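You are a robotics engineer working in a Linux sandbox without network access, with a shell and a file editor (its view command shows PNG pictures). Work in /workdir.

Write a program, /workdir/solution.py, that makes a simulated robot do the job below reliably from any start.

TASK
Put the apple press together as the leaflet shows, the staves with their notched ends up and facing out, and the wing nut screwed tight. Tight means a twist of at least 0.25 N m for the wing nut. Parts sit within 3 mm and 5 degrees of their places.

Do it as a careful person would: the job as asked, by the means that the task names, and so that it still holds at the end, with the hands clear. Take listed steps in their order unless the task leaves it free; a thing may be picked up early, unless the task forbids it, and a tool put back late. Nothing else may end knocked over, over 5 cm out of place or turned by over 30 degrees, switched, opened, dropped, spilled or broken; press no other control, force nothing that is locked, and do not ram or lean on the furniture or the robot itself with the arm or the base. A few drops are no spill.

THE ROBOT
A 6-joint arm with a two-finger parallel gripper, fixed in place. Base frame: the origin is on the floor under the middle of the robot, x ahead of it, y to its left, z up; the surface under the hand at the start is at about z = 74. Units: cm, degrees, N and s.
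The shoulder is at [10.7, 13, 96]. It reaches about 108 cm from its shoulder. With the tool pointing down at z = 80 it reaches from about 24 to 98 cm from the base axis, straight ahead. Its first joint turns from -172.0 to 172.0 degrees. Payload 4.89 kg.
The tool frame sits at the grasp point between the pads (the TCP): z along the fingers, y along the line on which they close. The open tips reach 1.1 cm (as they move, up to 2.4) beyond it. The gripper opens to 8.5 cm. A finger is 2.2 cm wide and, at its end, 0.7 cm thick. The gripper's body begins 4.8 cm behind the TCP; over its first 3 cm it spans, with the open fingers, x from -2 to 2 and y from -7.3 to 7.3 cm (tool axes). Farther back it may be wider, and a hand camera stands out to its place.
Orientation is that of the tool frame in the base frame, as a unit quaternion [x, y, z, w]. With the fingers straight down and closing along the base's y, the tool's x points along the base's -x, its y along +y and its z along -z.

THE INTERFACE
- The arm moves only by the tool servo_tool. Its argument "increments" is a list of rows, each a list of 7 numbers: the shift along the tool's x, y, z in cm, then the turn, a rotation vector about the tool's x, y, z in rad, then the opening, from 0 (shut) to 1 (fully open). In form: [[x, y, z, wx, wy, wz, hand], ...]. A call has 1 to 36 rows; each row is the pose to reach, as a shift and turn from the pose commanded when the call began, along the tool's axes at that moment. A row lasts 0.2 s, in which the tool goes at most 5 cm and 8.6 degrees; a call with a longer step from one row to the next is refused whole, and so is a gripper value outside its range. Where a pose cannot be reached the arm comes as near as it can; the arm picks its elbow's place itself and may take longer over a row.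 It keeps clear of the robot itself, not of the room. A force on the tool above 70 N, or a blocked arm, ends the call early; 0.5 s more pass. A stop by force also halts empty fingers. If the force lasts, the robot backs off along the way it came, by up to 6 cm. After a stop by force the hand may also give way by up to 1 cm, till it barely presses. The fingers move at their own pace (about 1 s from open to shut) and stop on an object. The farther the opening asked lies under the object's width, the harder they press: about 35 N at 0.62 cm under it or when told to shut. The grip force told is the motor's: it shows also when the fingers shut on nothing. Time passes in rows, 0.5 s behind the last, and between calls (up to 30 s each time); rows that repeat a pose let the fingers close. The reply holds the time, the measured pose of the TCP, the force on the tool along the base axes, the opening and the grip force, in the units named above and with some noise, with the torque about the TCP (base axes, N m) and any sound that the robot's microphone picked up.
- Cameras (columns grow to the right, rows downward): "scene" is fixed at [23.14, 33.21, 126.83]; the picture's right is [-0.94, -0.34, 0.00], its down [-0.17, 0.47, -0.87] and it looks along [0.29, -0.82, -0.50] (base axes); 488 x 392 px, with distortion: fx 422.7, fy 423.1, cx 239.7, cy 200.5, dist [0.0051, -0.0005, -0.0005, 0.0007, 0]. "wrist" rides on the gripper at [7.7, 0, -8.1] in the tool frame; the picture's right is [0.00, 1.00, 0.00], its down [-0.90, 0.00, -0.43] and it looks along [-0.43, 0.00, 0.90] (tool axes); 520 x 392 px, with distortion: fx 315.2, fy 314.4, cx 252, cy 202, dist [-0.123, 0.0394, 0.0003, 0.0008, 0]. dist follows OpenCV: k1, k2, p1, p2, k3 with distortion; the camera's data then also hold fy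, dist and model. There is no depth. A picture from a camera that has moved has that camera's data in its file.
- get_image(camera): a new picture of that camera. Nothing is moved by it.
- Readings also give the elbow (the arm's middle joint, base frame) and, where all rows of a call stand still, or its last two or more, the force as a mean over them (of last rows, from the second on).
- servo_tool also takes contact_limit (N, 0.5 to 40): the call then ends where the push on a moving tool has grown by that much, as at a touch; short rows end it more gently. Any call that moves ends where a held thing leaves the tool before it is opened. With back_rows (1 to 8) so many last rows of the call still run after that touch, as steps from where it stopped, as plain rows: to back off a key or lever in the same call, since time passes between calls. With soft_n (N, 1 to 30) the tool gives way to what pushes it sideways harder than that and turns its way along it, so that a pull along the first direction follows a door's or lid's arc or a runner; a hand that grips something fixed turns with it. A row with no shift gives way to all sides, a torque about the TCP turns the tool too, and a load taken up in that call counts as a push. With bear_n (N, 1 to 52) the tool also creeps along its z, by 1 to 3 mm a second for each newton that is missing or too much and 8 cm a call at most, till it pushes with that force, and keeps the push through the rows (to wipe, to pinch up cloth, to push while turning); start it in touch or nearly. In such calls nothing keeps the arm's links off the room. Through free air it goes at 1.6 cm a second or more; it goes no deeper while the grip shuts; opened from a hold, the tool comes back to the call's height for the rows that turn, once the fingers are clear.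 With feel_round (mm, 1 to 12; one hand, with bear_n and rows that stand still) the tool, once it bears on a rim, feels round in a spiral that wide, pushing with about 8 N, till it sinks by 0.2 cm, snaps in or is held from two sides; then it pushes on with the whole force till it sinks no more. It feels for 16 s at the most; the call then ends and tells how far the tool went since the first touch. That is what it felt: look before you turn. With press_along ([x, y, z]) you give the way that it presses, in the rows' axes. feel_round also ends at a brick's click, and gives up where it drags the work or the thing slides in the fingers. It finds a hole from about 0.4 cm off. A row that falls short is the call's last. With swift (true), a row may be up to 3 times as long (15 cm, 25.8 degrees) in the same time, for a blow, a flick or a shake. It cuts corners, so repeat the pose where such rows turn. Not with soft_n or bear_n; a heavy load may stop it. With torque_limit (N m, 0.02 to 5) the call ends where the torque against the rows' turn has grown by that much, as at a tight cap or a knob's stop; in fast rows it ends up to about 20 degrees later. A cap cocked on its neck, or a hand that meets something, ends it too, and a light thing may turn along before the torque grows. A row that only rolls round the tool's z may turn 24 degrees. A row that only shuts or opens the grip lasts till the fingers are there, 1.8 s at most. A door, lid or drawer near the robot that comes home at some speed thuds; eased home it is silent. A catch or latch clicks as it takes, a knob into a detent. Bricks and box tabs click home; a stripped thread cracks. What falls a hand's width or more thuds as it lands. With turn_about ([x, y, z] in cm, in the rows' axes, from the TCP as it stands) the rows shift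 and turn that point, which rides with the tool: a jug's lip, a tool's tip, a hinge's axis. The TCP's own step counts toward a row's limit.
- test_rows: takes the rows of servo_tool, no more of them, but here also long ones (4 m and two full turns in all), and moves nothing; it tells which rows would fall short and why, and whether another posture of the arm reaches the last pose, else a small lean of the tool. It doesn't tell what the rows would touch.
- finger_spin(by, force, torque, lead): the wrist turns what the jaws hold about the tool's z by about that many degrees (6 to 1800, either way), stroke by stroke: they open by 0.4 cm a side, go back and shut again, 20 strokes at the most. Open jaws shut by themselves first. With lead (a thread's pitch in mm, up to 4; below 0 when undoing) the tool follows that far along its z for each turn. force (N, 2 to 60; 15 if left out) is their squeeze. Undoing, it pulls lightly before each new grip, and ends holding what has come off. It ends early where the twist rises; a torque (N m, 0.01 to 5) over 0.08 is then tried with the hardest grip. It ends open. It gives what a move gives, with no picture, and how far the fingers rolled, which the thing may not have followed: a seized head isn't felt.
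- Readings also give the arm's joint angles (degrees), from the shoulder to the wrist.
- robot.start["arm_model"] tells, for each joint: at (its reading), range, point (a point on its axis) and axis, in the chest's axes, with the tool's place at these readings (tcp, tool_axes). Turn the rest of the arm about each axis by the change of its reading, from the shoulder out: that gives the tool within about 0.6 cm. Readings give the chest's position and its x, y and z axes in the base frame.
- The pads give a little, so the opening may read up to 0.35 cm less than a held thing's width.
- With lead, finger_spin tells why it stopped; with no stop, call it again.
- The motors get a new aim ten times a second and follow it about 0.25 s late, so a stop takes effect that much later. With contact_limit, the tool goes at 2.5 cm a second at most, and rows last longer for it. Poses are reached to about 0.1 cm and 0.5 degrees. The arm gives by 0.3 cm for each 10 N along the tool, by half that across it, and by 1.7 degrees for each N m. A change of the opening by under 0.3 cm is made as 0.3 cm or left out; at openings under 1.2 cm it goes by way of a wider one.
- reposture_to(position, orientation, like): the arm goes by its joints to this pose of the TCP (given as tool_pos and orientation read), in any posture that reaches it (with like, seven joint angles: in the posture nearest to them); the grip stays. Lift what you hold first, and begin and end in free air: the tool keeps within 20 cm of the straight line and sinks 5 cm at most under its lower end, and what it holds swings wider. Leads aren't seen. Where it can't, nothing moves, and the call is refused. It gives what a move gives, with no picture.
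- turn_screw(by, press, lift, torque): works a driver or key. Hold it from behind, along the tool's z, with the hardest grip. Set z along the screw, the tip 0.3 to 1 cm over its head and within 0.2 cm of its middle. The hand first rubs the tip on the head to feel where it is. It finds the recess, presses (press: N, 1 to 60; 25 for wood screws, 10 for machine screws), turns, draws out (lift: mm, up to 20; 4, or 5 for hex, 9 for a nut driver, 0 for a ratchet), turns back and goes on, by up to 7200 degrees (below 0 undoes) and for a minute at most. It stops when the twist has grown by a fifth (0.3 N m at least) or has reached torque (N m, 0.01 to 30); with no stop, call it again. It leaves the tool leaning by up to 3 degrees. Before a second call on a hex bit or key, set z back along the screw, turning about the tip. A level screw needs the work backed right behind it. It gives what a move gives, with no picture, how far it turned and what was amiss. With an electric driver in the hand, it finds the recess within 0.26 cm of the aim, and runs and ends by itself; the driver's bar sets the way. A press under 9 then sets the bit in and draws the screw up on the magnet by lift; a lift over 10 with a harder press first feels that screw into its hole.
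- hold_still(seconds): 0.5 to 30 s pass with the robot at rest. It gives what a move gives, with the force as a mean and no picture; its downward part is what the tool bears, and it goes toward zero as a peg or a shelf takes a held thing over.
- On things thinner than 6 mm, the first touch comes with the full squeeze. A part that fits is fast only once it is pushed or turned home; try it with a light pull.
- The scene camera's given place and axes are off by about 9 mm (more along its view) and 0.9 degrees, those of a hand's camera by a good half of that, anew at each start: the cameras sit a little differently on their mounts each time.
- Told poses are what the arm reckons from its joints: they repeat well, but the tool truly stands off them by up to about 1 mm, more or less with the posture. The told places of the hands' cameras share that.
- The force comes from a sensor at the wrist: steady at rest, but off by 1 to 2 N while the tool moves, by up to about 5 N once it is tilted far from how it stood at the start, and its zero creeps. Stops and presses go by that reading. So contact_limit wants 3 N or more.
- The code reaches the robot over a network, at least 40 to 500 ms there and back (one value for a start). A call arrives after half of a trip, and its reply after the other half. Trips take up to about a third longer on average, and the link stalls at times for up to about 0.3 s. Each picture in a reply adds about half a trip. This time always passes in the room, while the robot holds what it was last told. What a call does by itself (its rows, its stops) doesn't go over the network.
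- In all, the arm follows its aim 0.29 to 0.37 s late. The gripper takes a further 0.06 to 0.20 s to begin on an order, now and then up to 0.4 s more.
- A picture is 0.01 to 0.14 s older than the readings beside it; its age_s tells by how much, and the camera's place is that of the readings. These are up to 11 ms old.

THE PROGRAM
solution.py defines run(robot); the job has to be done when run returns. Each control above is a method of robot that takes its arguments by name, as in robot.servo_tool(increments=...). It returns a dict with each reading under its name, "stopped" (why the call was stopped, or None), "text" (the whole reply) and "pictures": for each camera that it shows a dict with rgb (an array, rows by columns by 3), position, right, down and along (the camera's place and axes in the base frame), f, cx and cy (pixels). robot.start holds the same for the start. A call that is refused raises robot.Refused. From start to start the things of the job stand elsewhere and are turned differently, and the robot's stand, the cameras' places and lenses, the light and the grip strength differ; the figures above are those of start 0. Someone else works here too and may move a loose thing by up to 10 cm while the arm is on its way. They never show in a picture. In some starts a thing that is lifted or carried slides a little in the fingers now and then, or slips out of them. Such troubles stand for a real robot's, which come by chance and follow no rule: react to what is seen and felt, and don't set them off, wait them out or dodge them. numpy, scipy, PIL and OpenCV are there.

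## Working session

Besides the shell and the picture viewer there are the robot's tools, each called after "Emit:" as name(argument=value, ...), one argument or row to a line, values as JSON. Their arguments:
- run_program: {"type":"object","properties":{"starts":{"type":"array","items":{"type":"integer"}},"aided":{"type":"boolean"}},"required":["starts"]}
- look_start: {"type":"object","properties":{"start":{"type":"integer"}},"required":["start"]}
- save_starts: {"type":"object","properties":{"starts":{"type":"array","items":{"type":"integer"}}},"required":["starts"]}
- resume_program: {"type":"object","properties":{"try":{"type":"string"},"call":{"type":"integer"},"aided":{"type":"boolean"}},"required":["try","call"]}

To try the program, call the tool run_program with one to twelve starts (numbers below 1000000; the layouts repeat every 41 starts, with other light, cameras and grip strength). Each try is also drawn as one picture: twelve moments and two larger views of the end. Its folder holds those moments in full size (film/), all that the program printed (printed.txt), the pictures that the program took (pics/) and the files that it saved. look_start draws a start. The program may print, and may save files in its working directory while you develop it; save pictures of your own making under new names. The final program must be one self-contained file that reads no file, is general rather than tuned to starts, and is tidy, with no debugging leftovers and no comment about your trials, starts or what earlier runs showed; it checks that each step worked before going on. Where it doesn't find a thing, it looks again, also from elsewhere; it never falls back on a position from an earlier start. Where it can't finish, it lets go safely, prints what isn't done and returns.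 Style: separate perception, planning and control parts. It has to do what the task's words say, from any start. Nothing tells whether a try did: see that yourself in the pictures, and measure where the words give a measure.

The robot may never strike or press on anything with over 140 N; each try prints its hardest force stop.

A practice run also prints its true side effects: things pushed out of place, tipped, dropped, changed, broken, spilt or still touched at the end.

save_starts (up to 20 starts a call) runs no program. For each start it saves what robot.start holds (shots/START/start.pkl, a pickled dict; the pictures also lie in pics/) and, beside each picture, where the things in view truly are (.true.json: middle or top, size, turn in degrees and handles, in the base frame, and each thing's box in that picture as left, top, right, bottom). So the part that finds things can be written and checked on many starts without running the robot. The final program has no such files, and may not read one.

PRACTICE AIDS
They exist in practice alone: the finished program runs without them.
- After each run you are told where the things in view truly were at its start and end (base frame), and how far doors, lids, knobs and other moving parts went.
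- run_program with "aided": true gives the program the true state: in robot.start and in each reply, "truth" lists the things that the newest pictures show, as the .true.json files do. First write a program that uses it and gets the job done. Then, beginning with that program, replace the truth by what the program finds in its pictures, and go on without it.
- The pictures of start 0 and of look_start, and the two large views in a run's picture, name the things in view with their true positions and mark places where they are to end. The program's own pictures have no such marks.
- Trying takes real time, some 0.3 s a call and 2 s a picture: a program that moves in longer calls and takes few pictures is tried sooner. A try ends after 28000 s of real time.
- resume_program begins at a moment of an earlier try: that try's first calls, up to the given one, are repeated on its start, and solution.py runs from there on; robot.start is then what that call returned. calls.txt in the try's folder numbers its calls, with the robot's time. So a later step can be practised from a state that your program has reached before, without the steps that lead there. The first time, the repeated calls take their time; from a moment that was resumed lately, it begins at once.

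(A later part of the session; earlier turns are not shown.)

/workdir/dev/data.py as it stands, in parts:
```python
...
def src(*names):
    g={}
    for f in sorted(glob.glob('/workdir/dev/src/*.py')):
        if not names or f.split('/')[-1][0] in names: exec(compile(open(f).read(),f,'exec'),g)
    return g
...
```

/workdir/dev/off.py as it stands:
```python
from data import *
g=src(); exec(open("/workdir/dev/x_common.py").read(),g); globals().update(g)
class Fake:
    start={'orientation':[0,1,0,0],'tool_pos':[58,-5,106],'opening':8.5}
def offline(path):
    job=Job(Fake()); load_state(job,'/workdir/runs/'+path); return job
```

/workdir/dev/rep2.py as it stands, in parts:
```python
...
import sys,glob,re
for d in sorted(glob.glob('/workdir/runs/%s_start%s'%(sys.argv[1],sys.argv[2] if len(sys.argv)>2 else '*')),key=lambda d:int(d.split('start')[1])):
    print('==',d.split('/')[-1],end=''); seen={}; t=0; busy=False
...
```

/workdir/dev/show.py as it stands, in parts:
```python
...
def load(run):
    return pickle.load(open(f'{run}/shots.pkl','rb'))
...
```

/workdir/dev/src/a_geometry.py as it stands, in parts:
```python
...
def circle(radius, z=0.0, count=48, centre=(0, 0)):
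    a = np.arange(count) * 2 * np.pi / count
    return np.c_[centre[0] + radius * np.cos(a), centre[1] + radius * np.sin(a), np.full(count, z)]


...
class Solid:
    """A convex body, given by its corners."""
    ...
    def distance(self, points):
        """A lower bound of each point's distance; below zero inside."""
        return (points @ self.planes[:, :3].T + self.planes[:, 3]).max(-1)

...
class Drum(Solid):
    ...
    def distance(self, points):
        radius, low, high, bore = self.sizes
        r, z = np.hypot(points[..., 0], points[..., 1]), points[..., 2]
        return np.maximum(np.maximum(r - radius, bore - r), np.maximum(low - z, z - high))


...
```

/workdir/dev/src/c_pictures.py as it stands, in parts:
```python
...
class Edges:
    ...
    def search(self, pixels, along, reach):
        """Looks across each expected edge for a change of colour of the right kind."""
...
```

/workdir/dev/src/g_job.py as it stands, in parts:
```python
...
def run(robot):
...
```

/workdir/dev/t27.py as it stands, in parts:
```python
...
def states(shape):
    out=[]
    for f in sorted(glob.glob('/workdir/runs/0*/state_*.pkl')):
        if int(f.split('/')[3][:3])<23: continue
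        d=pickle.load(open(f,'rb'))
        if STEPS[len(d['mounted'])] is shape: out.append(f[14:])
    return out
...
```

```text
   turn 2173 [ 0.    0.11 -0.1 ] [-0.02, -0.05, -0.39] t 937.7 stopped in row 9: the torque grew by the amount asked; the commanded pose is now the measured one [0.6, -0.6, 0.6] 5.56 
   twist [0.02, -0.03, 0.44]
   tight after 2172.8698743050936
    support strainer 0.00 of 0
    support stave 0.53 of 71
    support stave 0.63 of 101
    support stave 0.64 of 61
    support stave 0.39 of 82
    support stave 0.45 of 112
    support stave 0.80 of 62
    support stave 0.33 of 86
    support stave 0.40 of 96
    support hoop 0.88 of 372
    support follower 0.97 of 43
    support block 0.70 of 160
    support collar 0.42 of 76
    support wing nut 0.86 of 112
........................................................................................................................................................................................................................................................................................................................................................................................................................................................................................................................................................................................................................................................................................................................................................................................................................................................................................................................................................................................................................................
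The press is put together and its wing nut is tight.

start 44: the program ran to its end; ended at 1028 s after 504 calls; force stops 0; side effects: none; picture: runs/034_start44/film.png
truly, at the start (base frame, cm): press base middle [40.1, -46.3, 84.0], turned 178.0 degrees; oak stave middle [32.3, -30.3, 79.5], turned -24.0 degrees; oak stave middle [30.8, -4.1, 79.5], turned 97.0 degrees; oak stave middle [62.2, -36.3, 79.5], turned -134.0 degrees; oak stave middle [41.9, -26.6, 79.5], turned -125.0 degrees; oak stave middle [59.7, -41.9, 79.5], turned 83.0 degrees; oak stave middle [63.3, -0.3, 79.5], turned 141.0 degrees; oak stave middle [67.5, -20.2, 79.5], turned 171.0 degrees; oak stave middle [31.4, -16.2, 79.5], turned 52.0 degrees; steel strainer middle [63.6, -50.8, 75.2], turned 90.0 degrees; iron hoop middle [40.1, -69.6, 74.9], turned -158.0 degrees; beech follower middle [64.1, -72.1, 78.6], turned -78.0 degrees; pressing block middle [41.7, -18.8, 75.2], turned -22.0 degrees; brass collar middle [51.1, 3.9, 74.6], turned 87.0 degrees; wing nut middle [67.2, -29.9, 75.2], turned 22.0 degrees; stave holder middle [56.0, -18.0, 75.3], turned -90.0 degrees
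truly, at the end (base frame, cm): press base middle [40.1, -46.3, 84.0], turned 178.0 degrees; oak stave middle [39.9, -53.5, 82.5], turned -1.0 degrees; oak stave middle [34.0, -47.3, 82.5], turned -92.0 degrees; oak stave middle [35.9, -43.0, 82.5], turned -137.0 degrees; oak stave middle [44.3, -51.9, 82.5], turned 43.0 degrees; oak stave middle [35.7, -51.6, 82.5], turned -47.0 degrees; oak stave middle [40.3, -41.4, 82.5], turned 178.0 degrees; oak stave middle [44.5, -43.3, 82.5], turned 134.0 degrees; oak stave middle [46.2, -47.6, 82.5], turned 88.0 degrees; steel strainer middle [40.2, -47.5, 78.2], turned -47.0 degrees; iron hoop middle [40.1, -47.4, 86.5], turned 179.0 degrees; beech follower middle [40.0, -47.4, 84.0], turned -33.0 degrees; pressing block middle [40.0, -47.5, 89.8], turned -2.0 degrees; brass collar middle [40.1, -47.4, 91.6], turned 146.0 degrees; wing nut middle [40.1, -47.5, 93.9], turned 163.0 degrees
 [-0.6, -0.3, 5.7] 5.54 
   turn 611 [-0.06 -0.01 -0.08] [0.05, 0.09, 0.01] t 923.1  [0.2, -0.4, 3.4] 5.54 
   turn 791 [-0.07 -0.02 -0.12] [-0.01, 0.12, 0.02] t 932.4  [0.4, 0.0, 3.3] 5.54 
   turn 971 [-0.11 -0.04 -0.08] [0.04, 0.09, 0.03] t 942.4  [-2.2, -0.4, 5.1] 5.54 
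   turn 1151 [-0.12 -0.02 -0.08] [-0.07, 0.0, 0.04] t 952.8  [0.1, 0.8, 3.2] 5.54 
   turn 1331 [-0.1  -0.04 -0.1 ] [0.08, 0.08, 0.04] t 962.8  [-2.3, -0.7, 4.9] 5.54 
   turn 1511 [-0.08 -0.04 -0.07] [0.06, 0.05, 0.02] t 973.2  [-2.5, -0.8, 5.1] 5.61 
   turn 1691 [-0.16 -0.02 -0.07] [-0.23, -0.09, 0.0] t 983.6  [-0.7, 1.2, 2.1] 5.61 
   turn 1871 [-0.1  -0.05 -0.09] [-0.02, 0.03, 0.03] t 993.5  [-0.2, 0.6, 2.6] 5.61 
   turn 2051 [-0.12  0.   -0.08] [0.23, 0.2, 0.04] t 1003.5  [0.7, 0.4, 3.3] 5.61 
   turn 2175 [-0.06 -0.04 -0.09] [-0.09, 0.16, -0.44] t 1012.3 stopped in row 9: the torque grew by the amount asked; the commanded pose is now the measured one [2.5, 2.1, 0.0] 5.54 
   twist [-0.06, 0.02, 0.44]
   tight after 2175.1618075608344
    support strainer 0.00 of 0
    support stave 0.76 of 63
    support stave 0.35 of 105
    support stave 0.22 of 79
    support stave 0.36 of 94
    support stave 0.36 of 118
    support stave 0.52 of 71
    support stave 0.28 of 82
    support stave 0.37 of 63
    support hoop 0.82 of 366
    support follower 0.90 of 45
    support block 0.64 of 157
    support collar 0.36 of 68
    support wing nut 0.91 of 110
........................................................................................................................................................................................................................................................................................................................................................................................................................................................................................................................................................................................................................................................................................................................................................................................................................................................................................................................................................................................................................................
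The press is put together and its wing nut is tight.

start 45: the program ran to its end; ended at 932 s after 440 calls; force stops 0; side effects: none; picture: runs/034_start45/film.png
truly, at the start (base frame, cm): press base middle [40.9, 60.0, 84.0], turned -175.0 degrees; oak stave middle [15.0, 48.5, 79.5], turned 116.0 degrees; oak stave middle [12.7, 74.0, 79.5], turned 3.0 degrees; oak stave middle [21.3, 46.2, 79.5], turned 174.0 degrees; oak stave middle [57.4, 75.9, 79.5], turned 179.0 degrees; oak stave middle [1.8, 48.2, 79.5], turned -137.0 degrees; oak stave middle [26.9, 72.7, 79.5], turned -116.0 degrees; oak stave middle [7.3, 85.7, 79.5], turned 116.0 degrees; oak stave middle [42.6, 43.6, 79.5], turned 82.0 degrees; steel strainer middle [60.7, 57.1, 75.2], turned 2.0 degrees; iron hoop middle [80.2, 51.1, 74.9], turned -157.0 degrees; beech follower middle [75.5, 74.0, 78.6], turned -156.0 degrees; pressing block middle [22.6, 51.7, 75.2], turned -5.0 degrees; brass collar middle [6.3, 76.6, 74.6], turned -22.0 degrees; wing nut middle [7.4, 55.0, 75.2], turned 104.0 degrees; stave holder middle [13.0, 66.0, 75.3], turned 0.0 degrees
truly, at the end (base frame, cm): press base middle [40.9, 60.0, 84.0], turned -175.0 degrees; oak stave middle [37.1, 54.2, 82.5], turned -39.0 degrees; oak stave middle [45.7, 55.0, 82.5], turned 50.0 degrees; oak stave middle [44.9, 63.5, 82.5], turned 140.0 degrees; oak stave middle [41.5, 52.8, 82.5], turned 5.0 degrees; oak stave middle [47.0, 59.4, 82.5], turned 95.0 degrees; oak stave middle [36.3, 62.7, 82.5], turned -130.0 degrees; oak stave middle [40.4, 64.9, 82.5], turned -175.0 degrees; oak stave middle [34.9, 58.3, 82.5], turned -84.0 degrees; steel strainer middle [41.0, 58.9, 78.2], turned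 -25.0 degrees; iron hoop middle [40.9, 58.8, 86.5], turned 5.0 degrees; beech follower middle [40.9, 58.8, 84.0], turned -156.0 degrees; pressing block middle [41.0, 58.8, 89.8], turned 5.0 degrees; brass collar middle [40.9, 58.8, 91.6], turned 19.0 degrees; wing nut middle [41.0, 58.9, 93.9], turned -80.0 degrees
-0.1  -0.09] [-0.19, -0.26, 0.04] t 819.9  [0.7, -3.2, 2.9] 5.56 
   turn 791 [ 0.15 -0.13 -0.09] [-0.28, -0.12, 0.05] t 830.5  [-2.6, -3.5, 4.0] 5.56 
   turn 971 [ 0.09 -0.13 -0.1 ] [-0.22, -0.03, 0.05] t 841.5  [-0.6, 0.0, 5.3] 5.56 
   turn 1151 [ 0.09 -0.08 -0.11] [-0.12, -0.04, 0.05] t 851.9  [-1.5, -3.0, 3.0] 5.56 
   turn 1331 [ 0.05 -0.05 -0.09] [-0.13, 0.02, 0.05] t 862.4  [-1.0, -3.1, 2.6] 5.56 
   turn 1511 [ 0.08 -0.06 -0.11] [-0.09, -0.03, 0.04] t 872.5  [1.0, -3.4, 2.7] 5.56 
   turn 1691 [ 0.07 -0.05 -0.08] [-0.39, 0.11, 0.05] t 883.5  [-1.1, -2.4, 3.9] 5.56 
   turn 1871 [ 0.07 -0.04 -0.09] [-0.19, -0.02, 0.05] t 893.9  [-1.0, -2.2, 2.8] 5.56 
   turn 2051 [ 0.03 -0.02 -0.12] [-0.07, 0.05, 0.04] t 904.4  [0.2, -2.8, 3.7] 5.56 
   turn 2173 [ 0.07 -0.03 -0.09] [-0.15, 0.05, -0.3] t 914.4 stopped in row 9: the torque grew by the amount asked; the commanded pose is now the measured one [-1.8, 0.9, 0.7] 5.56 
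   twist [0.08, 0.11, 0.26]
   twist [-0.02, 0.13, 0.51]
   tight after 2172.8780742096224
    support strainer 0.00 of 0
    support stave 0.38 of 79
    support stave 0.92 of 60
    support stave 0.48 of 89
    support stave 0.57 of 104
    support stave 0.64 of 68
    support stave 0.38 of 116
    support stave 0.43 of 83
    support stave 0.49 of 70
    support hoop 0.91 of 367
    support follower 0.95 of 44
    support block 0.82 of 145
    support collar 0.54 of 46
    support wing nut 0.94 of 107
........................................................................................................................................................................................................................................................................................................................................................................................................................................................................................................................................................................................................................................................................................................................................................................................................................................................................................................................................................................................................................................
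The press is put together and its wing nut is tight.

start 46: the program ran to its end; ended at 4581 s after 2195 calls; force stops 0; side effects: gk press nut on the floor; picture: runs/034_start46/film.png
truly, at the start (base frame, cm): press base middle [45.6, -58.5, 84.0], turned -138.0 degrees; oak stave middle [81.0, -58.6, 79.5], turned 58.0 degrees; oak stave middle [82.2, -44.5, 79.5], turned 160.0 degrees; oak stave middle [80.3, -31.8, 79.5], turned -28.0 degrees; oak stave middle [59.2, -41.8, 79.5], turned 121.0 degrees; oak stave middle [59.6, -65.2, 79.5], turned 142.0 degrees; oak stave middle [63.9, -62.6, 79.5], turned 174.0 degrees; oak stave middle [76.5, -53.6, 79.5], turned 103.0 degrees; oak stave middle [43.6, -37.9, 79.5], turned 101.0 degrees; steel strainer middle [38.3, -80.6, 75.2], turned 113.0 degrees; iron hoop middle [24.3, -68.9, 74.9], turned -129.0 degrees; beech follower middle [28.7, -99.3, 78.6], turned 119.0 degrees; pressing block middle [82.4, -24.5, 75.2], turned 113.0 degrees; brass collar middle [37.3, -43.0, 74.6], turned 8.0 degrees; wing nut middle [64.2, -34.1, 75.2], turned -32.0 degrees
truly, at the end (base frame, cm): press base middle [45.6, -58.5, 84.0], turned -138.0 degrees; oak stave middle [41.9, -63.4, 82.5], turned -48.0 degrees; oak stave middle [50.4, -63.9, 82.5], turned 42.0 degrees; oak stave middle [42.3, -54.8, 82.5], turned -138.0 degrees; oak stave middle [50.9, -55.3, 82.5], turned 132.0 degrees; oak stave middle [46.7, -53.3, 82.5], turned 177.0 degrees; oak stave middle [46.1, -65.4, 82.5], turned -3.0 degrees; oak stave middle [40.3, -59.0, 82.5], turned -93.0 degrees; oak stave middle [52.4, -59.7, 82.5], turned 87.0 degrees; steel strainer middle [46.4, -59.3, 78.2], turned 132.0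 degrees; iron hoop middle [46.4, -59.3, 86.5], turned 42.0 degrees; beech follower middle [46.4, -59.3, 84.0], turned 148.0 degrees; pressing block middle [46.4, -59.3, 89.8], turned -138.0 degrees; brass collar middle [46.4, -59.3, 91.6], turned 107.0 degrees
.7  [-0.9, -0.6, 1.4] 8.5 
  base again [ 46.37 -59.37] 131.83260335166312
Setback: found no way to move the wing nut
   at [ 67.67 -71.6   99.23] t 3146.5  [-0.8, -0.1, 1.4] 8.5 
  base again [ 46.37 -59.37] 131.84018568759063
Setback: found no way to move the wing nut
   at [ 67.68 -71.63  99.2 ] t 3500.7  [-0.9, 0.0, 1.7] 8.5 
  base again [ 46.36 -59.35] 131.88335893435467
Setback: found no way to move the wing nut
   at [ 67.75 -71.64  99.27] t 3855.9  [-0.5, 0.2, 2.0] 8.5 
  base again [ 46.35 -59.38] 131.7951318374694
Setback: found no way to move the wing nut
   at [ 67.66 -71.61  99.3 ] t 4211.3  [-1.0, -0.3, 2.0] 8.5 
  base again [ 46.37 -59.37] 131.90766897857114
Setback: found no way to move the wing nut
   at [ 67.69 -71.67  99.3 ] t 4566.1  [-0.3, 0.2, 1.2] 8.5 
Stopped: the wing nut could not be mounted
Traceback (most recent call last):
  File "solution.py", line 2189, in run
    stage()
    ~~~~~^^
  File "solution.py", line 2152, in assemble
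    raise Setback(f"the {shape.name} could not be mounted")
<run_path>.Setback: the wing nut could not be mounted
    support strainer 0.00 of 0
    support stave 0.30 of 67
    support stave 0.52 of 105
    support stave 0.87 of 66
    support stave 0.56 of 120
    support stave 0.65 of 72
    support stave 0.54 of 74
    support stave 0.47 of 123
    support stave 0.38 of 83
    support hoop 0.91 of 388
    support follower 0.95 of 43
    support block 0.86 of 174
    support collar 0.56 of 97
........................................................................................................................................................................................................................................................................................................................................................................................................................................................................................................................................................................................................................................................................................................................................................................................................................................................................................................................................................................................................................................
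Not mounted: wing nut.

start 47: the program ran to its end; ended at 857 s after 487 calls; force stops 0; side effects: none; picture: runs/034_start47/film.png
truly, at the start (base frame, cm): press base middle [50.2, -40.9, 84.0], turned -89.0 degrees; oak stave middle [58.6, 1.2, 79.5], turned 113.0 degrees; oak stave middle [34.8, -32.2, 79.5], turned -178.0 degrees; oak stave middle [40.8, 1.8, 79.5], turned 11.0 degrees; oak stave middle [67.9, -13.7, 79.5], turned 21.0 degrees; oak stave middle [50.4, 3.7, 79.5], turned -89.0 degrees; oak stave middle [63.8, -20.8, 79.5], turned -140.0 degrees; oak stave middle [40.1, -11.5, 79.5], turned 132.0 degrees; oak stave middle [44.9, -25.2, 79.5], turned -75.0 degrees; steel strainer middle [60.1, -60.1, 75.2], turned -133.0 degrees; iron hoop middle [39.9, -69.8, 74.9], turned 77.0 degrees; beech follower middle [62.5, -75.1, 78.6], turned 67.0 degrees; pressing block middle [33.3, -41.3, 75.2], turned 69.0 degrees; brass collar middle [65.4, -39.7, 74.6], turned -164.0 degrees; wing nut middle [74.9, -8.9, 75.2], turned 127.0 degrees; stave holder middle [56.0, -13.0, 75.3], turned -90.0 degrees
truly, at the end (base frame, cm): press base middle [50.2, -40.9, 84.0], turned -89.0 degrees; oak stave middle [47.1, -45.2, 82.5], turned -45.0 degrees; oak stave middle [51.3, -34.8, 82.5], turned -180.0 degrees; oak stave middle [45.3, -40.9, 82.5], turned -89.0 degrees; oak stave middle [55.6, -36.5, 82.5], turned 136.0 degrees; oak stave middle [47.0, -36.6, 82.5], turned -134.0 degrees; oak stave middle [55.7, -45.1, 82.5], turned 46.0 degrees; oak stave middle [51.4, -46.9, 82.5], turned 1.0 degrees; oak stave middle [57.4, -40.8, 82.5], turned 91.0 degrees; iron hoop middle [51.4, -40.9, 86.5], turned 90.0 degrees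; beech follower middle [51.3, -40.8, 84.0], turned -164.0 degrees; pressing block middle [51.4, -40.8, 89.8], turned -89.0 degrees; brass collar middle [51.4, -40.8, 91.6], turned 31.0 degrees; wing nut middle [51.4, -40.8, 93.9], turned 176.0 degrees
7 
   turn 611 [ 0.01 -0.02 -0.08] [0.02, 0.02, 0.06] t 764.1  [0.1, 0.0, 2.9] 5.57 
   turn 791 [-0.01  0.   -0.09] [0.08, 0.06, 0.04] t 773.0  [0.3, -0.4, 3.8] 5.57 
   turn 971 [-0.03  0.   -0.1 ] [0.02, 0.09, 0.05] t 782.1  [0.1, 0.4, 5.1] 5.57 
   turn 1151 [-0.01  0.01 -0.07] [0.12, 0.08, 0.04] t 790.9  [0.3, -0.4, 4.3] 5.57 
   turn 1332 [ 0.04  0.   -0.11] [0.0, 0.15, 0.06] t 800.0  [0.6, 0.5, 4.7] 5.57 
   turn 1512 [-0.03  0.01 -0.11] [-0.01, 0.07, 0.07] t 808.6  [0.3, 0.0, 3.2] 5.59 
   turn 1692 [-0.01 -0.02 -0.09] [-0.19, -0.05, 0.07] t 817.3  [0.0, 0.4, 2.6] 5.59 
   turn 1872 [ 0.04  0.01 -0.06] [0.05, -0.05, 0.06] t 825.8  [-0.3, -0.4, 2.9] 5.59 
   turn 2052 [ 0.04 -0.01 -0.08] [0.09, 0.03, 0.05] t 834.6  [-0.4, -0.3, 5.2] 5.59 
   turn 2174 [ 0.04  0.08 -0.09] [0.08, 0.18, -0.34] t 843.5 stopped in row 9: the torque grew by the amount asked; the commanded pose is now the measured one [1.3, -0.9, 0.2] 5.57 
   twist [0.08, 0.06, 0.41]
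   twist [0.03, 0.02, 0.5]
   tight after 2174.0179797539818
    support strainer 0.00 of 0
    support stave 0.53 of 102
    support stave 0.79 of 61
    support stave 0.24 of 78
    support stave 0.34 of 97
    support stave 0.39 of 80
    support stave 0.42 of 114
    support stave 0.53 of 56
    support stave 0.40 of 71
    support hoop 0.81 of 375
    support follower 0.91 of 47
    support block 0.63 of 147
    support collar 0.45 of 40
    support wing nut 0.90 of 107
........................................................................................................................................................................................................................................................................................................................................................................................................................................................................................................................................................................................................................................................................................................................................................................................................................................................................................................................................................................................................................................
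The press is put together and its wing nut is tight.

start 48: the program ran to its end; ended at 824 s after 430 calls; force stops 0; side effects: none; picture: runs/034_start48/film.png
truly, at the start (base frame, cm): press base middle [53.4, -42.1, 84.0], turned -82.0 degrees; oak stave middle [44.5, -1.9, 79.5], turned -5.0 degrees; oak stave middle [45.5, -13.7, 79.5], turned -75.0 degrees; oak stave middle [65.0, -21.3, 79.5], turned -98.0 degrees; oak stave middle [57.2, -0.8, 79.5], turned 116.0 degrees; oak stave middle [79.2, -22.1, 79.5], turned -166.0 degrees; oak stave middle [42.5, -23.0, 79.5], turned 177.0 degrees; oak stave middle [41.7, -15.9, 79.5], turned -80.0 degrees; oak stave middle [37.3, -33.4, 79.5], turned 169.0 degrees; steel strainer middle [60.3, -70.3, 75.2], turned 128.0 degrees; iron hoop middle [42.2, -69.5, 74.9], turned -90.0 degrees; beech follower middle [60.1, -90.1, 78.6], turned 99.0 degrees; pressing block middle [36.2, -44.4, 75.2], turned 66.0 degrees; brass collar middle [31.4, -12.9, 74.6], turned -59.0 degrees; wing nut middle [70.5, 0.7, 75.2], turned 6.0 degrees; stave holder middle [56.0, -18.0, 75.3], turned -90.0 degrees
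truly, at the end (base frame, cm): press base middle [53.4, -42.1, 84.0], turned -82.0 degrees; oak stave middle [49.6, -38.3, 82.5], turned -127.0 degrees; oak stave middle [50.8, -46.8, 82.5], turned -37.0 degrees; oak stave middle [60.5, -41.2, 82.5], turned 98.0 degrees; oak stave middle [48.5, -42.8, 82.5], turned -82.0 degrees; oak stave middle [55.3, -48.0, 82.5], turned 8.0 degrees; oak stave middle [53.7, -36.0, 82.5], turned -172.0 degrees; oak stave middle [58.2, -37.1, 82.5], turned 143.0 degrees; oak stave middle [59.3, -45.7, 82.5], turned 53.0 degrees; iron hoop middle [54.4, -42.0, 86.5], turned 98.0 degrees; beech follower middle [54.5, -42.1, 84.0], turned 77.0 degrees; pressing block middle [54.4, -42.0, 89.8], turned 98.0 degrees; brass collar middle [54.5, -42.1, 91.6], turned 70.0 degrees; wing nut middle [54.5, -42.0, 93.9], turned 173.0 degrees
-0.1, 0.9, 1.9] 5.56 
   turn 610 [-0.02  0.02 -0.11] [-0.1, 0.02, 0.09] t 725.5  [-0.7, 1.1, 3.8] 5.56 
   turn 790 [ 0.06  0.01 -0.08] [-0.12, -0.06, 0.08] t 735.3  [-0.9, 1.1, 4.1] 5.56 
   turn 970 [ 0.06  0.01 -0.08] [-0.31, -0.16, 0.08] t 744.4  [1.6, 2.3, 3.5] 5.56 
   turn 1150 [ 0.09  0.05 -0.1 ] [-0.06, -0.09, 0.08] t 753.5  [1.7, 1.1, 3.6] 5.56 
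   turn 1329 [ 0.17  0.09 -0.11] [-0.07, -0.11, 0.1] t 763.3  [2.1, 1.4, 3.5] 5.56 
   turn 1509 [ 0.16  0.08 -0.09] [-0.38, -0.2, 0.08] t 773.0  [-0.9, 1.4, 4.4] 5.56 
   turn 1689 [ 0.05  0.04 -0.08] [-0.18, -0.08, 0.1] t 782.4  [2.2, 1.4, 3.9] 5.56 
   turn 1870 [ 0.1   0.05 -0.07] [-0.32, -0.24, 0.08] t 791.9  [0.8, 2.6, 3.6] 5.56 
   turn 2049 [ 0.21  0.11 -0.1 ] [-0.3, -0.13, 0.09] t 801.5  [2.5, 0.2, 3.8] 5.56 
   turn 2173 [ 0.14  0.16 -0.08] [-0.13, 0.03, -0.33] t 810.7 stopped in row 9: the torque grew by the amount asked; the commanded pose is now the measured one [0.2, -1.3, -0.5] 5.56 
   twist [-0.09, 0.1, 0.56]
   tight after 2172.7412265396374
    support strainer 0.00 of 0
    support stave 0.38 of 83
    support stave 0.63 of 62
    support stave 0.47 of 111
    support stave 0.37 of 79
    support stave 0.73 of 61
    support stave 0.57 of 100
    support stave 0.32 of 89
    support stave 0.34 of 94
    support hoop 0.85 of 370
    support follower 0.92 of 44
    support block 0.65 of 161
    support collar 0.35 of 68
    support wing nut 0.94 of 112
........................................................................................................................................................................................................................................................................................................................................................................................................................................................................................................................................................................................................................................................................................................................................................................................................................................................................................................................................................................................................................................
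The press is put together and its wing nut is tight.

start 49: the program ran to its end; ended at 889 s after 513 calls; force stops 0; side effects: none; picture: runs/034_start49/film.png
truly, at the start (base frame, cm): press base middle [51.2, -44.1, 84.0], turned -90.0 degrees; oak stave middle [43.4, -11.2, 79.5], turned -109.0 degrees; oak stave middle [48.8, -16.7, 79.5], turned -21.0 degrees; oak stave middle [47.6, -0.3, 79.5], turned -61.0 degrees; oak stave middle [65.0, -1.0, 79.5], turned 13.0 degrees; oak stave middle [46.2, -26.6, 79.5], turned 82.0 degrees; oak stave middle [53.8, 3.2, 79.5], turned -78.0 degrees; oak stave middle [69.6, -30.5, 79.5], turned -70.0 degrees; oak stave middle [39.7, -3.5, 79.5], turned 132.0 degrees; steel strainer middle [59.1, -62.7, 75.2], turned 145.0 degrees; iron hoop middle [37.9, -69.6, 74.9], turned 92.0 degrees; beech follower middle [53.2, -76.6, 78.6], turned 98.0 degrees; pressing block middle [34.0, -39.7, 75.2], turned -159.0 degrees; brass collar middle [32.5, -17.7, 74.6], turned 126.0 degrees; wing nut middle [37.9, -30.1, 75.2], turned 87.0 degrees; stave holder middle [56.0, -18.0, 75.3], turned -90.0 degrees
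truly, at the end (base frame, cm): press base middle [51.2, -44.1, 84.0], turned -90.0 degrees; oak stave middle [48.0, -39.8, 82.5], turned -135.0 degrees; oak stave middle [48.0, -48.3, 82.5], turned -45.0 degrees; oak stave middle [52.3, -50.1, 82.5], turned 0.0 degrees; oak stave middle [56.6, -48.4, 82.5], turned 45.0 degrees; oak stave middle [58.4, -44.1, 82.5], turned 90.0 degrees; oak stave middle [46.2, -44.0, 82.5], turned -91.0 degrees; oak stave middle [52.4, -38.0, 82.5], turned 180.0 degrees; oak stave middle [56.6, -39.8, 82.5], turned 135.0 degrees; iron hoop middle [52.3, -44.1, 86.5], turned -90.0 degrees; beech follower middle [52.4, -44.1, 84.0], turned 10.0 degrees; pressing block middle [52.3, -44.2, 89.8], turned -90.0 degrees; brass collar middle [52.4, -44.1, 91.6], turned -170.0 degrees; wing nut middle [52.3, -44.1, 93.9], turned 172.0 degrees
, 0.01] t 793.3  [-3.5, 0.6, 3.3] 5.56 
   turn 791 [-0.24 -0.11 -0.08] [-0.02, -0.03, 0.03] t 802.3  [-3.4, 0.1, 4.2] 5.56 
   turn 971 [-0.2  -0.12 -0.11] [-0.02, -0.06, 0.02] t 811.3  [-4.0, 0.0, 4.3] 5.56 
   turn 1151 [-0.18 -0.11 -0.1 ] [-0.04, -0.05, 0.02] t 820.5  [-3.5, -0.1, 2.1] 5.56 
   turn 1331 [-0.12 -0.03 -0.08] [0.04, 0.0, 0.03] t 829.6  [-2.8, -0.8, 2.5] 5.56 
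   turn 1511 [-0.09 -0.02 -0.11] [0.1, -0.03, 0.03] t 838.5  [-3.1, -1.4, 4.8] 5.56 
   turn 1692 [-0.14 -0.09 -0.1 ] [0.03, -0.05, 0.02] t 847.5  [-0.8, 0.1, 2.5] 5.56 
   turn 1872 [-0.06 -0.02 -0.11] [0.01, 0.02, 0.02] t 856.5  [-0.2, 0.3, 3.1] 5.56 
   turn 2052 [-0.12 -0.08 -0.09] [0.01, -0.06, -0.01] t 865.7  [-1.5, 1.2, 4.0] 5.56 
   turn 2174 [-0.05 -0.03 -0.06] [-0.06, -0.21, -0.33] t 873.8 stopped in row 9: the torque grew by the amount asked; the commanded pose is now the measured one [-0.4, 2.2, 0.5] 5.56 
   twist [-0.03, -0.33, 0.39]
   twist [0.16, 0.19, 0.36]
   twist [-0.01, -0.18, 0.64]
   tight after 2174.3294765759965
    support strainer 0.00 of 0
    support stave 0.58 of 57
    support stave 0.38 of 71
    support stave 0.38 of 107
    support stave 0.31 of 79
    support stave 0.69 of 58
    support stave 0.56 of 102
    support stave 0.36 of 93
    support stave 0.25 of 81
    support hoop 0.80 of 371
    support follower 0.90 of 45
    support block 0.51 of 154
    support collar 0.46 of 41
    support wing nut 0.83 of 107
........................................................................................................................................................................................................................................................................................................................................................................................................................................................................................................................................................................................................................................................................................................................................................................................................................................................................................................................................................................................................................................
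The press is put together and its wing nut is tight.

start 50: the program ran to its end; ended at 4887 s after 2489 calls; force stops 0; side effects: gk press nut on the floor; picture: runs/034_start50/film.png
truly, at the start (base frame, cm): press base middle [63.8, 21.6, 84.0], turned -43.0 degrees; oak stave middle [79.5, 43.9, 79.5], turned 120.0 degrees; oak stave middle [80.5, 35.6, 79.5], turned -163.0 degrees; oak stave middle [58.5, 55.4, 79.5], turned 46.0 degrees; oak stave middle [68.6, 39.3, 79.5], turned -64.0 degrees; oak stave middle [46.8, 40.4, 79.5], turned 13.0 degrees; oak stave middle [36.3, 31.6, 79.5], turned 4.0 degrees; oak stave middle [41.3, 23.6, 79.5], turned 171.0 degrees; oak stave middle [51.6, 62.2, 79.5], turned -64.0 degrees; steel strainer middle [85.1, 16.6, 75.2], turned -32.0 degrees; iron hoop middle [78.5, 0.2, 74.9], turned 127.0 degrees; beech follower middle [104.1, 6.8, 78.6], turned -123.0 degrees; pressing block middle [49.2, 33.5, 75.2], turned -146.0 degrees; brass collar middle [33.3, 52.4, 74.6], turned 164.0 degrees; wing nut middle [40.7, 65.4, 75.2], turned 75.0 degrees; stave holder middle [52.3, 48.1, 75.3], turned -45.0 degrees
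truly, at the end (base frame, cm): press base middle [63.8, 21.6, 84.0], turned -43.0 degrees; oak stave middle [70.6, 22.7, 82.5], turned 93.0 degrees; oak stave middle [60.1, 26.6, 82.5], turned -132.0 degrees; oak stave middle [69.0, 18.4, 82.5], turned 47.0 degrees; oak stave middle [58.5, 22.2, 82.5], turned -88.0 degrees; oak stave middle [64.8, 16.4, 82.5], turned 2.0 degrees; oak stave middle [60.5, 18.0, 82.5], turned -43.0 degrees; oak stave middle [68.7, 27.0, 82.5], turned 137.0 degrees; oak stave middle [64.3, 28.6, 82.5], turned -177.0 degrees; steel strainer middle [64.6, 22.5, 78.2], turned -45.0 degrees; iron hoop middle [64.5, 22.5, 86.5], turned -43.0 degrees; beech follower middle [64.5, 22.6, 84.0], turned -95.0 degrees; pressing block middle [64.5, 22.5, 89.8], turned 138.0 degrees; brass collar middle [64.6, 22.5, 91.6], turned 119.0 degrees
2712.3  [-0.3, 2.2, -0.1] 8.53 
  base again [64.62 22.49] -132.69031982968423
Setback: found no way to move the wing nut
   at [ 92.24 -21.22 105.1 ] t 3140.1  [-0.6, 2.9, 0.6] 8.53 
  base again [64.6 22.5] -132.61435203493195
Setback: found no way to move the wing nut
   at [ 92.24 -21.22 105.07] t 3568.0  [-0.7, 2.5, 0.1] 8.53 
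  base again [64.6 22.5] -132.65932587030534
Setback: found no way to move the wing nut
   at [ 92.23 -21.24 105.06] t 4000.5  [-1.1, 2.4, 0.1] 8.53 
  base again [64.6  22.49] -132.7032272543824
Setback: found no way to move the wing nut
   at [ 92.2  -21.26 105.08] t 4433.6  [-1.1, 2.2, -0.3] 8.53 
  base again [64.62 22.5 ] -132.65617426893726
Setback: found no way to move the wing nut
   at [ 92.29 -21.32 105.08] t 4870.1  [-0.6, 1.7, -0.7] 8.53 
Stopped: the wing nut could not be mounted
Traceback (most recent call last):
  File "solution.py", line 2189, in run
    stage()
    ~~~~~^^
  File "solution.py", line 2152, in assemble
    raise Setback(f"the {shape.name} could not be mounted")
<run_path>.Setback: the wing nut could not be mounted
    support strainer 0.00 of 0
    support stave 0.41 of 127
    support stave 0.43 of 75
    support stave 0.32 of 60
    support stave 0.46 of 94
    support stave 0.64 of 52
    support stave 0.46 of 84
    support stave 0.53 of 72
    support stave 0.42 of 128
    support hoop 0.89 of 390
    support follower 0.98 of 47
    support block 0.67 of 169
    support collar 0.65 of 57
........................................................................................................................................................................................................................................................................................................................................................................................................................................................................................................................................................................................................................................................................................................................................................................................................................................................................................................................................................................................................................................
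Not mounted: wing nut.
```

```bash
cd /workdir/dev; python3 rep2.py 034 | cut -c1-400; for s in 46 50; do echo == $s; grep -n -m1 -A22 '^wing nut' ../runs/034_start$s/printed.txt | cut -c1-170; done
```

```text
== 034_start41 seat1:0.17 <wing n H3.6/45>
 The press is put together and its wing nut is tight.
== 034_start42
 [243@444] the hoop is not where it was {hoop 0.96 z74.9 d0,0,1.0} 0.07 <hoop 1.8/12> <wing n H4.2/38>
 The press is put together and its wing nut is tight.
== 034_start43 <stave H5.0/45> <wing n H6.6/30> {wing 1.23 z75.2 d0,1.0,0} 0.07 <wing n H3.0/45>
 The press is put together and its wing nut is tight.
== 034_start44 [85@202] the stave OUT {stave 1.06 z76.7 d-0.9,-0.1,0.4 FREE} {stave 1.09 z76.7 d-0.9,0,0.4 FREE} 0.08 <stave 0.5/40> <stave H5.8/11>
 [324@663] the follower is not where it was {follow 1.22 z78.5 d0,0,1.0} 0.09 <follow 1.2/28> <wing n H3.1/38>
 The press is put together and its wing nut is tight.
== 034_start45 <wing n H4.4/30>
 The press is put together and its wing nut is tight.
== 034_start46 <stave H5.5/12> <wing n H3.7/30> [344@708] the wing nut OUT
 [344@717] found no way to move the wing nut..........
 Stopped: the wing nut could not be mounted
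 Traceback (most recent call last):
 Not mounted: wing nut.
== 034_start47 [109@211] the stave OUT {stave 1.10 z79.5 d0,0,1.0} 0.12 <stave 0.5/40> [340@598] the collar OUT {collar 1.13 z74.6 d0,0,1.0} 0.14 <collar 2.8/0> <wing n H3.1/38>
 The press is put together and its wing nut is tight.
== 034_start48 <wing n H3.0/45>
 The press is put together and its wing nut is tight.
== 034_start49 seat1:0.04 [315@532] the block OUT {block 1.12 z75.2 d0,0,1.0} 0.04 <block 0.6/0> <wing n H7.2/30> {wing 1.20 z75.2 d0,1.0,0} 0.07 <wing n H3.0/45>
 The press is put together and its wing nut is tight.
== 034_start50 <wing n H3.0/45> [325@721] the wing nut OUT
 [325@725] found no way to move the wing nut.........
 Stopped: the wing nut could not be mounted
 Traceback (most recent call last):
 Not mounted: wing nut.
== 46
190:wing nut [ 64.21 -34.08  75.16] cost 3.7 False lean 30
191-  confirm 0.92 [ 0.02 -0.02  0.    0.   -0.    0.43]
192-  confirm 0.84 [ 0.    0.02  0.    0.   -0.   -0.04]
193-   shut t 708.3  [-0.7, -1.2, 1.6] 5.58 
194-Setback: the wing nut slipped out of the fingers
195-   at [ 53.15 -32.86  87.6 ] t 717.3 stopped in row 4: the held thing left the tool; the commanded pose is now the measured one [0.9, 0.4, -1.5] 2.07 
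196-Setback: found no way to move the wing nut
197-   at [ 76.67 -53.38 105.02] t 1017.8  [-1.4, -0.4, 0.5] 8.5 
198-  base again [ 46.36 -59.37] 131.84022820738946
199-Setback: found no way to move the wing nut
200-   at [ 67.66 -71.59  99.22] t 1374.7  [-1.9, -1.1, -0.1] 8.5 
201-  base again [ 46.37 -59.37] 131.82698819349048
202-Setback: found no way to move the wing nut
203-   at [ 67.7  -71.63  99.26] t 1727.5  [-2.1, -0.6, 0.0] 8.5 
204-  base again [ 46.36 -59.36] 131.83207580621882
205-Setback: found no way to move the wing nut
206-   at [ 67.69 -71.59  99.31] t 2081.1  [-2.0, -0.1, 0.9] 8.5 
207-  base again [ 46.36 -59.37] 131.8177399030158
208-Setback: found no way to move the wing nut
209-   at [ 67.8  -71.63  99.25] t 2435.0  [-1.1, -0.2, 1.4] 8.5 
210-  base again [ 46.37 -59.36] 131.90056754680015
211-Setback: found no way to move the wing nut
212-   at [ 67.79 -71.54  99.34] t 2791.7  [-0.9, -0.6, 1.4] 8.5 
== 50
185:wing nut [40.74 65.41 75.16] cost 3.0 False lean 45
186-  confirm 0.50 [ 0.05  0.01  0.   -0.    0.    0.05]
187-  confirm 0.54 [-0.05  0.01  0.   -0.    0.    0.01]
188-   shut t 678.5  [1.9, 4.3, -1.8] 5.58 
189-  held 0.66 0.65 0.57 [0. 0. 0. 0. 0. 0.]
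190-   down [-0.03 -0.06 -0.01 -0.16 -0.06 -0.15] t 699.2 STOP [-1.7, 5.9, 0.5] 5.58 
191-wing nut [70.   -3.   75.69] cost 0.0 True lean 0
192-  confirm 0.95 [ 0.    0.1   0.   -0.    0.   -0.11]
193-  confirm 0.94 [ 0.01  0.02  0.   -0.    0.   -0.03]
194-   shut t 721.3  [-1.3, 1.5, 2.6] 5.58 
195-Setback: the wing nut slipped out of the fingers
196-   at [70.01 -2.89 97.81] t 725.7 stopped in row 5: the held thing left the tool; the commanded pose is now the measured one [-0.1, 0.4, -0.8] 0.92 
197-Setback: found no way to move the wing nut
198-   at [ 50.18  44.44 113.6 ] t 993.9  [-0.6, 1.4, -0.2] 8.53 
199-  base again [64.6 22.5] -132.57777847740468
200-Setback: found no way to move the wing nut
201-   at [ 92.23 -21.24 105.02] t 1431.0  [-0.9, 2.3, -0.6] 8.53 
202-  base again [64.61 22.49] -132.6780768288189
203-Setback: found no way to move the wing nut
204-   at [ 92.25 -21.25 105.08] t 1858.3  [-1.1, 3.3, -0.6] 8.53 
205-  base again [64.63 22.49] -132.67804282626207
206-Setback: found no way to move the wing nut
207-   at [ 92.27 -21.29 105.05] t 2286.0  [-0.2, 2.2, 0.1] 8.53 
```

```bash
cd /workdir/dev; cat > t29.py <<'E'
"""t29.py run... : top view of table hull, things, slip points"""
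import sys,glob,pickle,re,numpy as np,cv2
exec('\n'.join(open(f).read() for f in sorted(glob.glob('/workdir/dev/src/*.py'))))
ims=[]
for d in sys.argv[1:]:
    d='/workdir/runs/'+d; st=sorted(glob.glob(d+'/state_*.pkl'),key=lambda s:int(re.findall(r'\d+',s)[-1])); S=pickle.load(open(st[0],'rb'))
    T=Solid(S['table']); im=np.full((640,480,3),255,np.uint8); px=lambda p:(int((p[0]+25)*2.6),int((125-p[1])*2.6))
    h=cv2.convexHull(np.array([px(p) for p in T.corners])); cv2.polylines(im,[h],True,(0,0,0))
    cv2.circle(im,px(S['base'][:2,3]),25,(0,0,255)); cv2.circle(im,px((0,0)),20,(200,0,0))
    for n,p in S['loose']+S['scenery']: cv2.putText(im,n[:2],px(p[:2,3]),0,.35,(0,100,0)); cv2.circle(im,px(p[:2,3]),2,(0,100,0))
    L=open(d+'/printed.txt').read().split('\n')
    for i,l in enumerate(L):
        if 'slipped' in l:
            q=np.array(re.search(r'at \[(.*?)\]',L[i+1])[1].split(),float); cv2.circle(im,px(q),4,(255,0,255),-1); print(d,l,q,'edge',T.distance(np.r_[q[:2],74]))
    ims.append(im)
cv2.imwrite('/workdir/v/top.png',np.hstack(ims))
E
python3 t29.py 034_start46 034_start50; grep -n -i "thud\|sound" ../runs/034_start{46,50}/calls.txt | head; sed -n 1,5p ../runs/034_start46/calls.txt
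```

```text
/workdir/runs/034_start46 Setback: the wing nut slipped out of the fingers [ 53.15 -32.86  87.6 ] edge -10.760682929999994
/workdir/runs/034_start50 Setback: the wing nut slipped out of the fingers [70.01 -2.89 97.81] edge -7.889418190000001
1 1.2 s servo_tool
2 1.6 s test_rows
3 5.6 s servo_tool
4 6.0 s get_image
5 6.6 s test_rows
```

View /workdir/v/top.png

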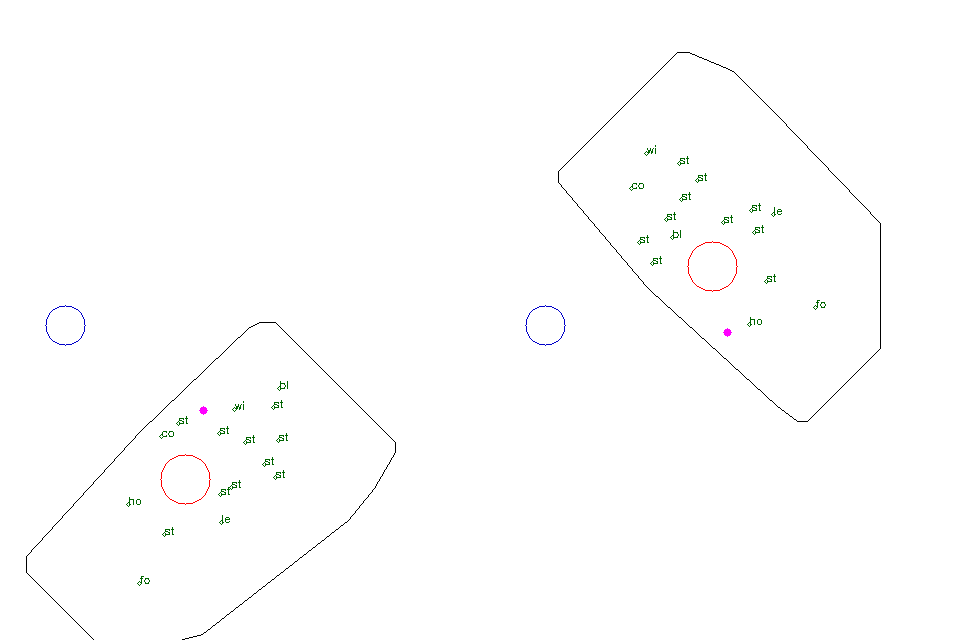

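View /workdir/runs/034_start50/film.png

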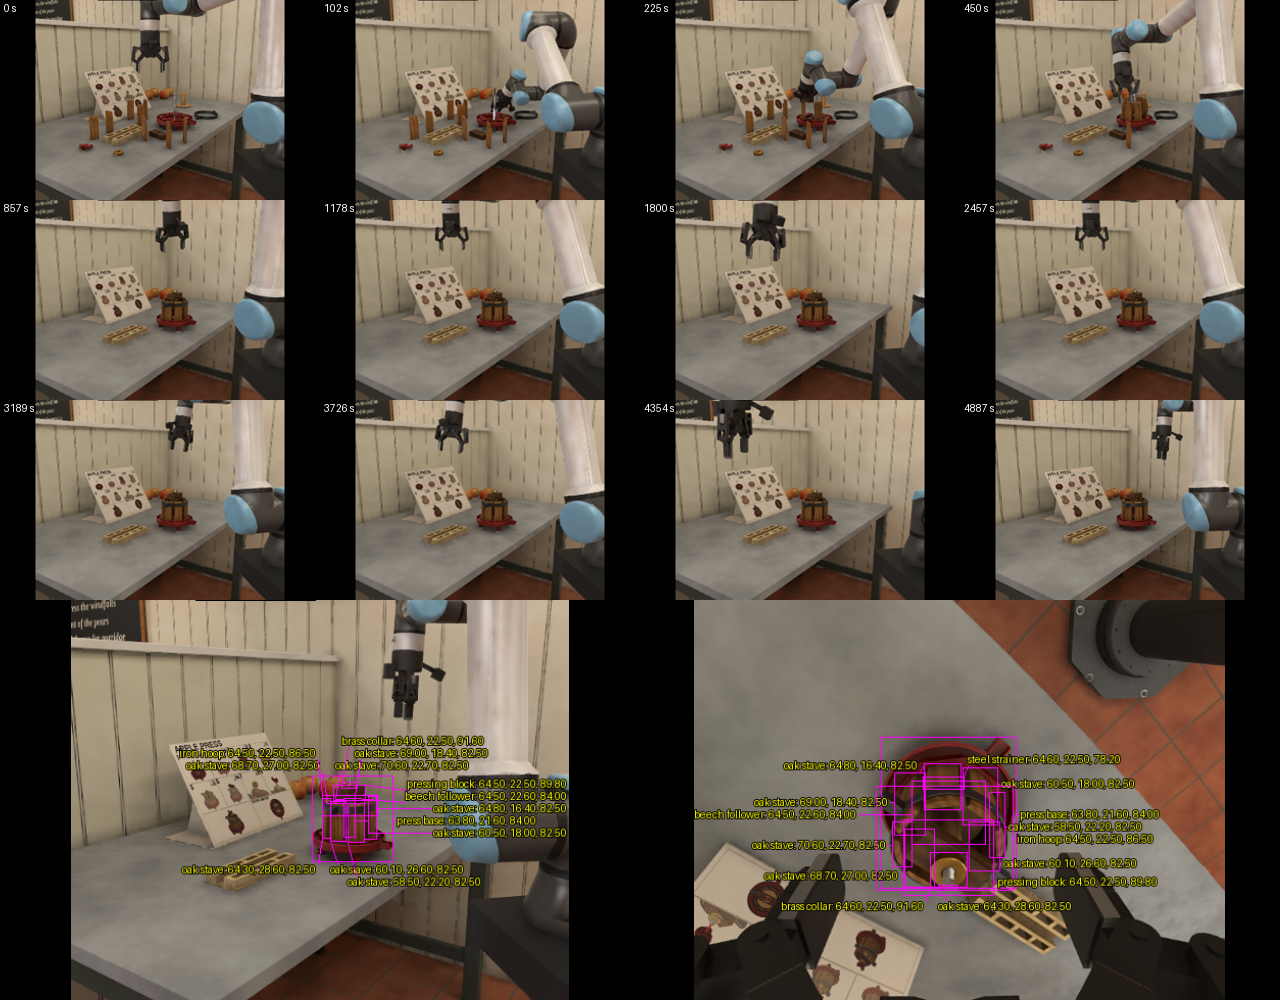

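```bash
cd /workdir/runs; python3 - <<'E'
import glob,re,pickle,numpy as np,collections
R=collections.defaultdict(list)
for d in sorted(glob.glob('02[3-9]_start*')+glob.glob('03*_start*')):
    L=open(d+'/printed.txt').read().split('\n')
    for i,l in enumerate(L):
        if 'slipped out' in l:
            name=l[13:l.index(' slipped')]
            q=np.array(re.search(r'at \[(.*?)\]',L[i+1])[1].split(),float)
            for k in L[i+2:i+40]:
                if k.startswith('Setback'): break
                m=re.match(r'\s+hunt %s [\d.]+ \[(.*?)\]'%name,k)
                if m:
                    p=np.array(m[1].split(),float); R[name].append((round(q[2]-74),round(np.hypot(*(p-q)[:2])))); break
for n,v in R.items(): print(n,' '.join('%d>%d'%x for x in sorted(v)))
E
cat /workdir/dev/t25.py
```

```text
stave 10>7 14>1 14>1 14>1 14>1 14>1 14>1 14>3 14>4 14>6 14>8 14>9 15>3 16>5 16>9 16>10 17>4 18>7 18>10 20>10 22>1 23>10 27>72 31>11 32>7 33>5 33>10 33>21 34>3 37>8 38>9 38>12
strainer 21>1 21>1 24>74 28>2 28>4 28>5 29>1 30>2 33>2
hoop 5>9 18>8 28>5 28>5
follower 30>1 32>9 33>3 33>5
collar 23>1 23>2 26>1 29>1
wing nut 23>11 28>11 28>22
block 5>0 28>2
"""planner sim from the first state of each run: t25.py [noise] [layouts]"""
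import sys,time,glob,re,io,contextlib
exec(open('off.py').read())
def first_states():
    S={}
    for d in sorted(glob.glob('/workdir/runs/0[2-9]*_start*')):
        if int(d.split('/')[-1][:3])<23: continue
        st=sorted(glob.glob(d+'/state_*.pkl'),key=lambda f:int(re.findall(r'\d+',f)[-1]))
        if st and not pickle.load(open(st[0],'rb'))['mounted']: S.setdefault(int(d.split('start')[1])%41,st[0][len('/workdir/runs/'):])
    return S
def sim(arg):
    s,path,noise,seed=arg
    job=offline(path); b=job.bench; out=[]; t0=time.time(); rng=np.random.default_rng([s,seed])
    for shape in STEPS:
        job.shunned=[]; moved=False
        for attempt in range(5):
            try:
                with contextlib.redirect_stdout(io.StringIO()) as f: part,move=job.choose(shape,attempt<3)
            except Setback: out.append('INF(%s %s)'%(shape.name,[p.middle[:2].round() for p in b.loose if p.shape is shape])); break
            if noise and not moved and rng.random()<0.3:
                moved=True
                for _ in range(30):
                    a=rng.random()*6.28; P=shift(*noise*np.array([np.cos(a),np.sin(a),0]))@spun(part.pose,part.shape,rng.normal()*20)
                    if shape_cloud(part.shape).distance(P[None],b.obstacles(part))[0]>1.5 and b.table.distance(P[:3,3])<-part.shape.radius: part.pose=P; out.append('~'); break
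                continue
            out.append('%s%s%.0f'%('CUT' if 'cut off' in f.getvalue() else '','' if move.final else 'H'+part.shape.name[:2],move.cost))
            part.pose=move.target
            if move.final: b.loose.remove(part); b.mounted.append(part); break
        else: out.append('LOOP'); break
        if out[-1].startswith('INF'): break
    print(s,' '.join(out),'%.0fs'%(time.time()-t0),flush=True)
if __name__=='__main__':
    from multiprocessing import Pool
    S=first_states(); L=[int(a) for a in sys.argv[3:]] or sorted(S)
    Pool(2).map(sim,[(s,S[s],float(sys.argv[1]),int(sys.argv[2])) for s in L],1)
```

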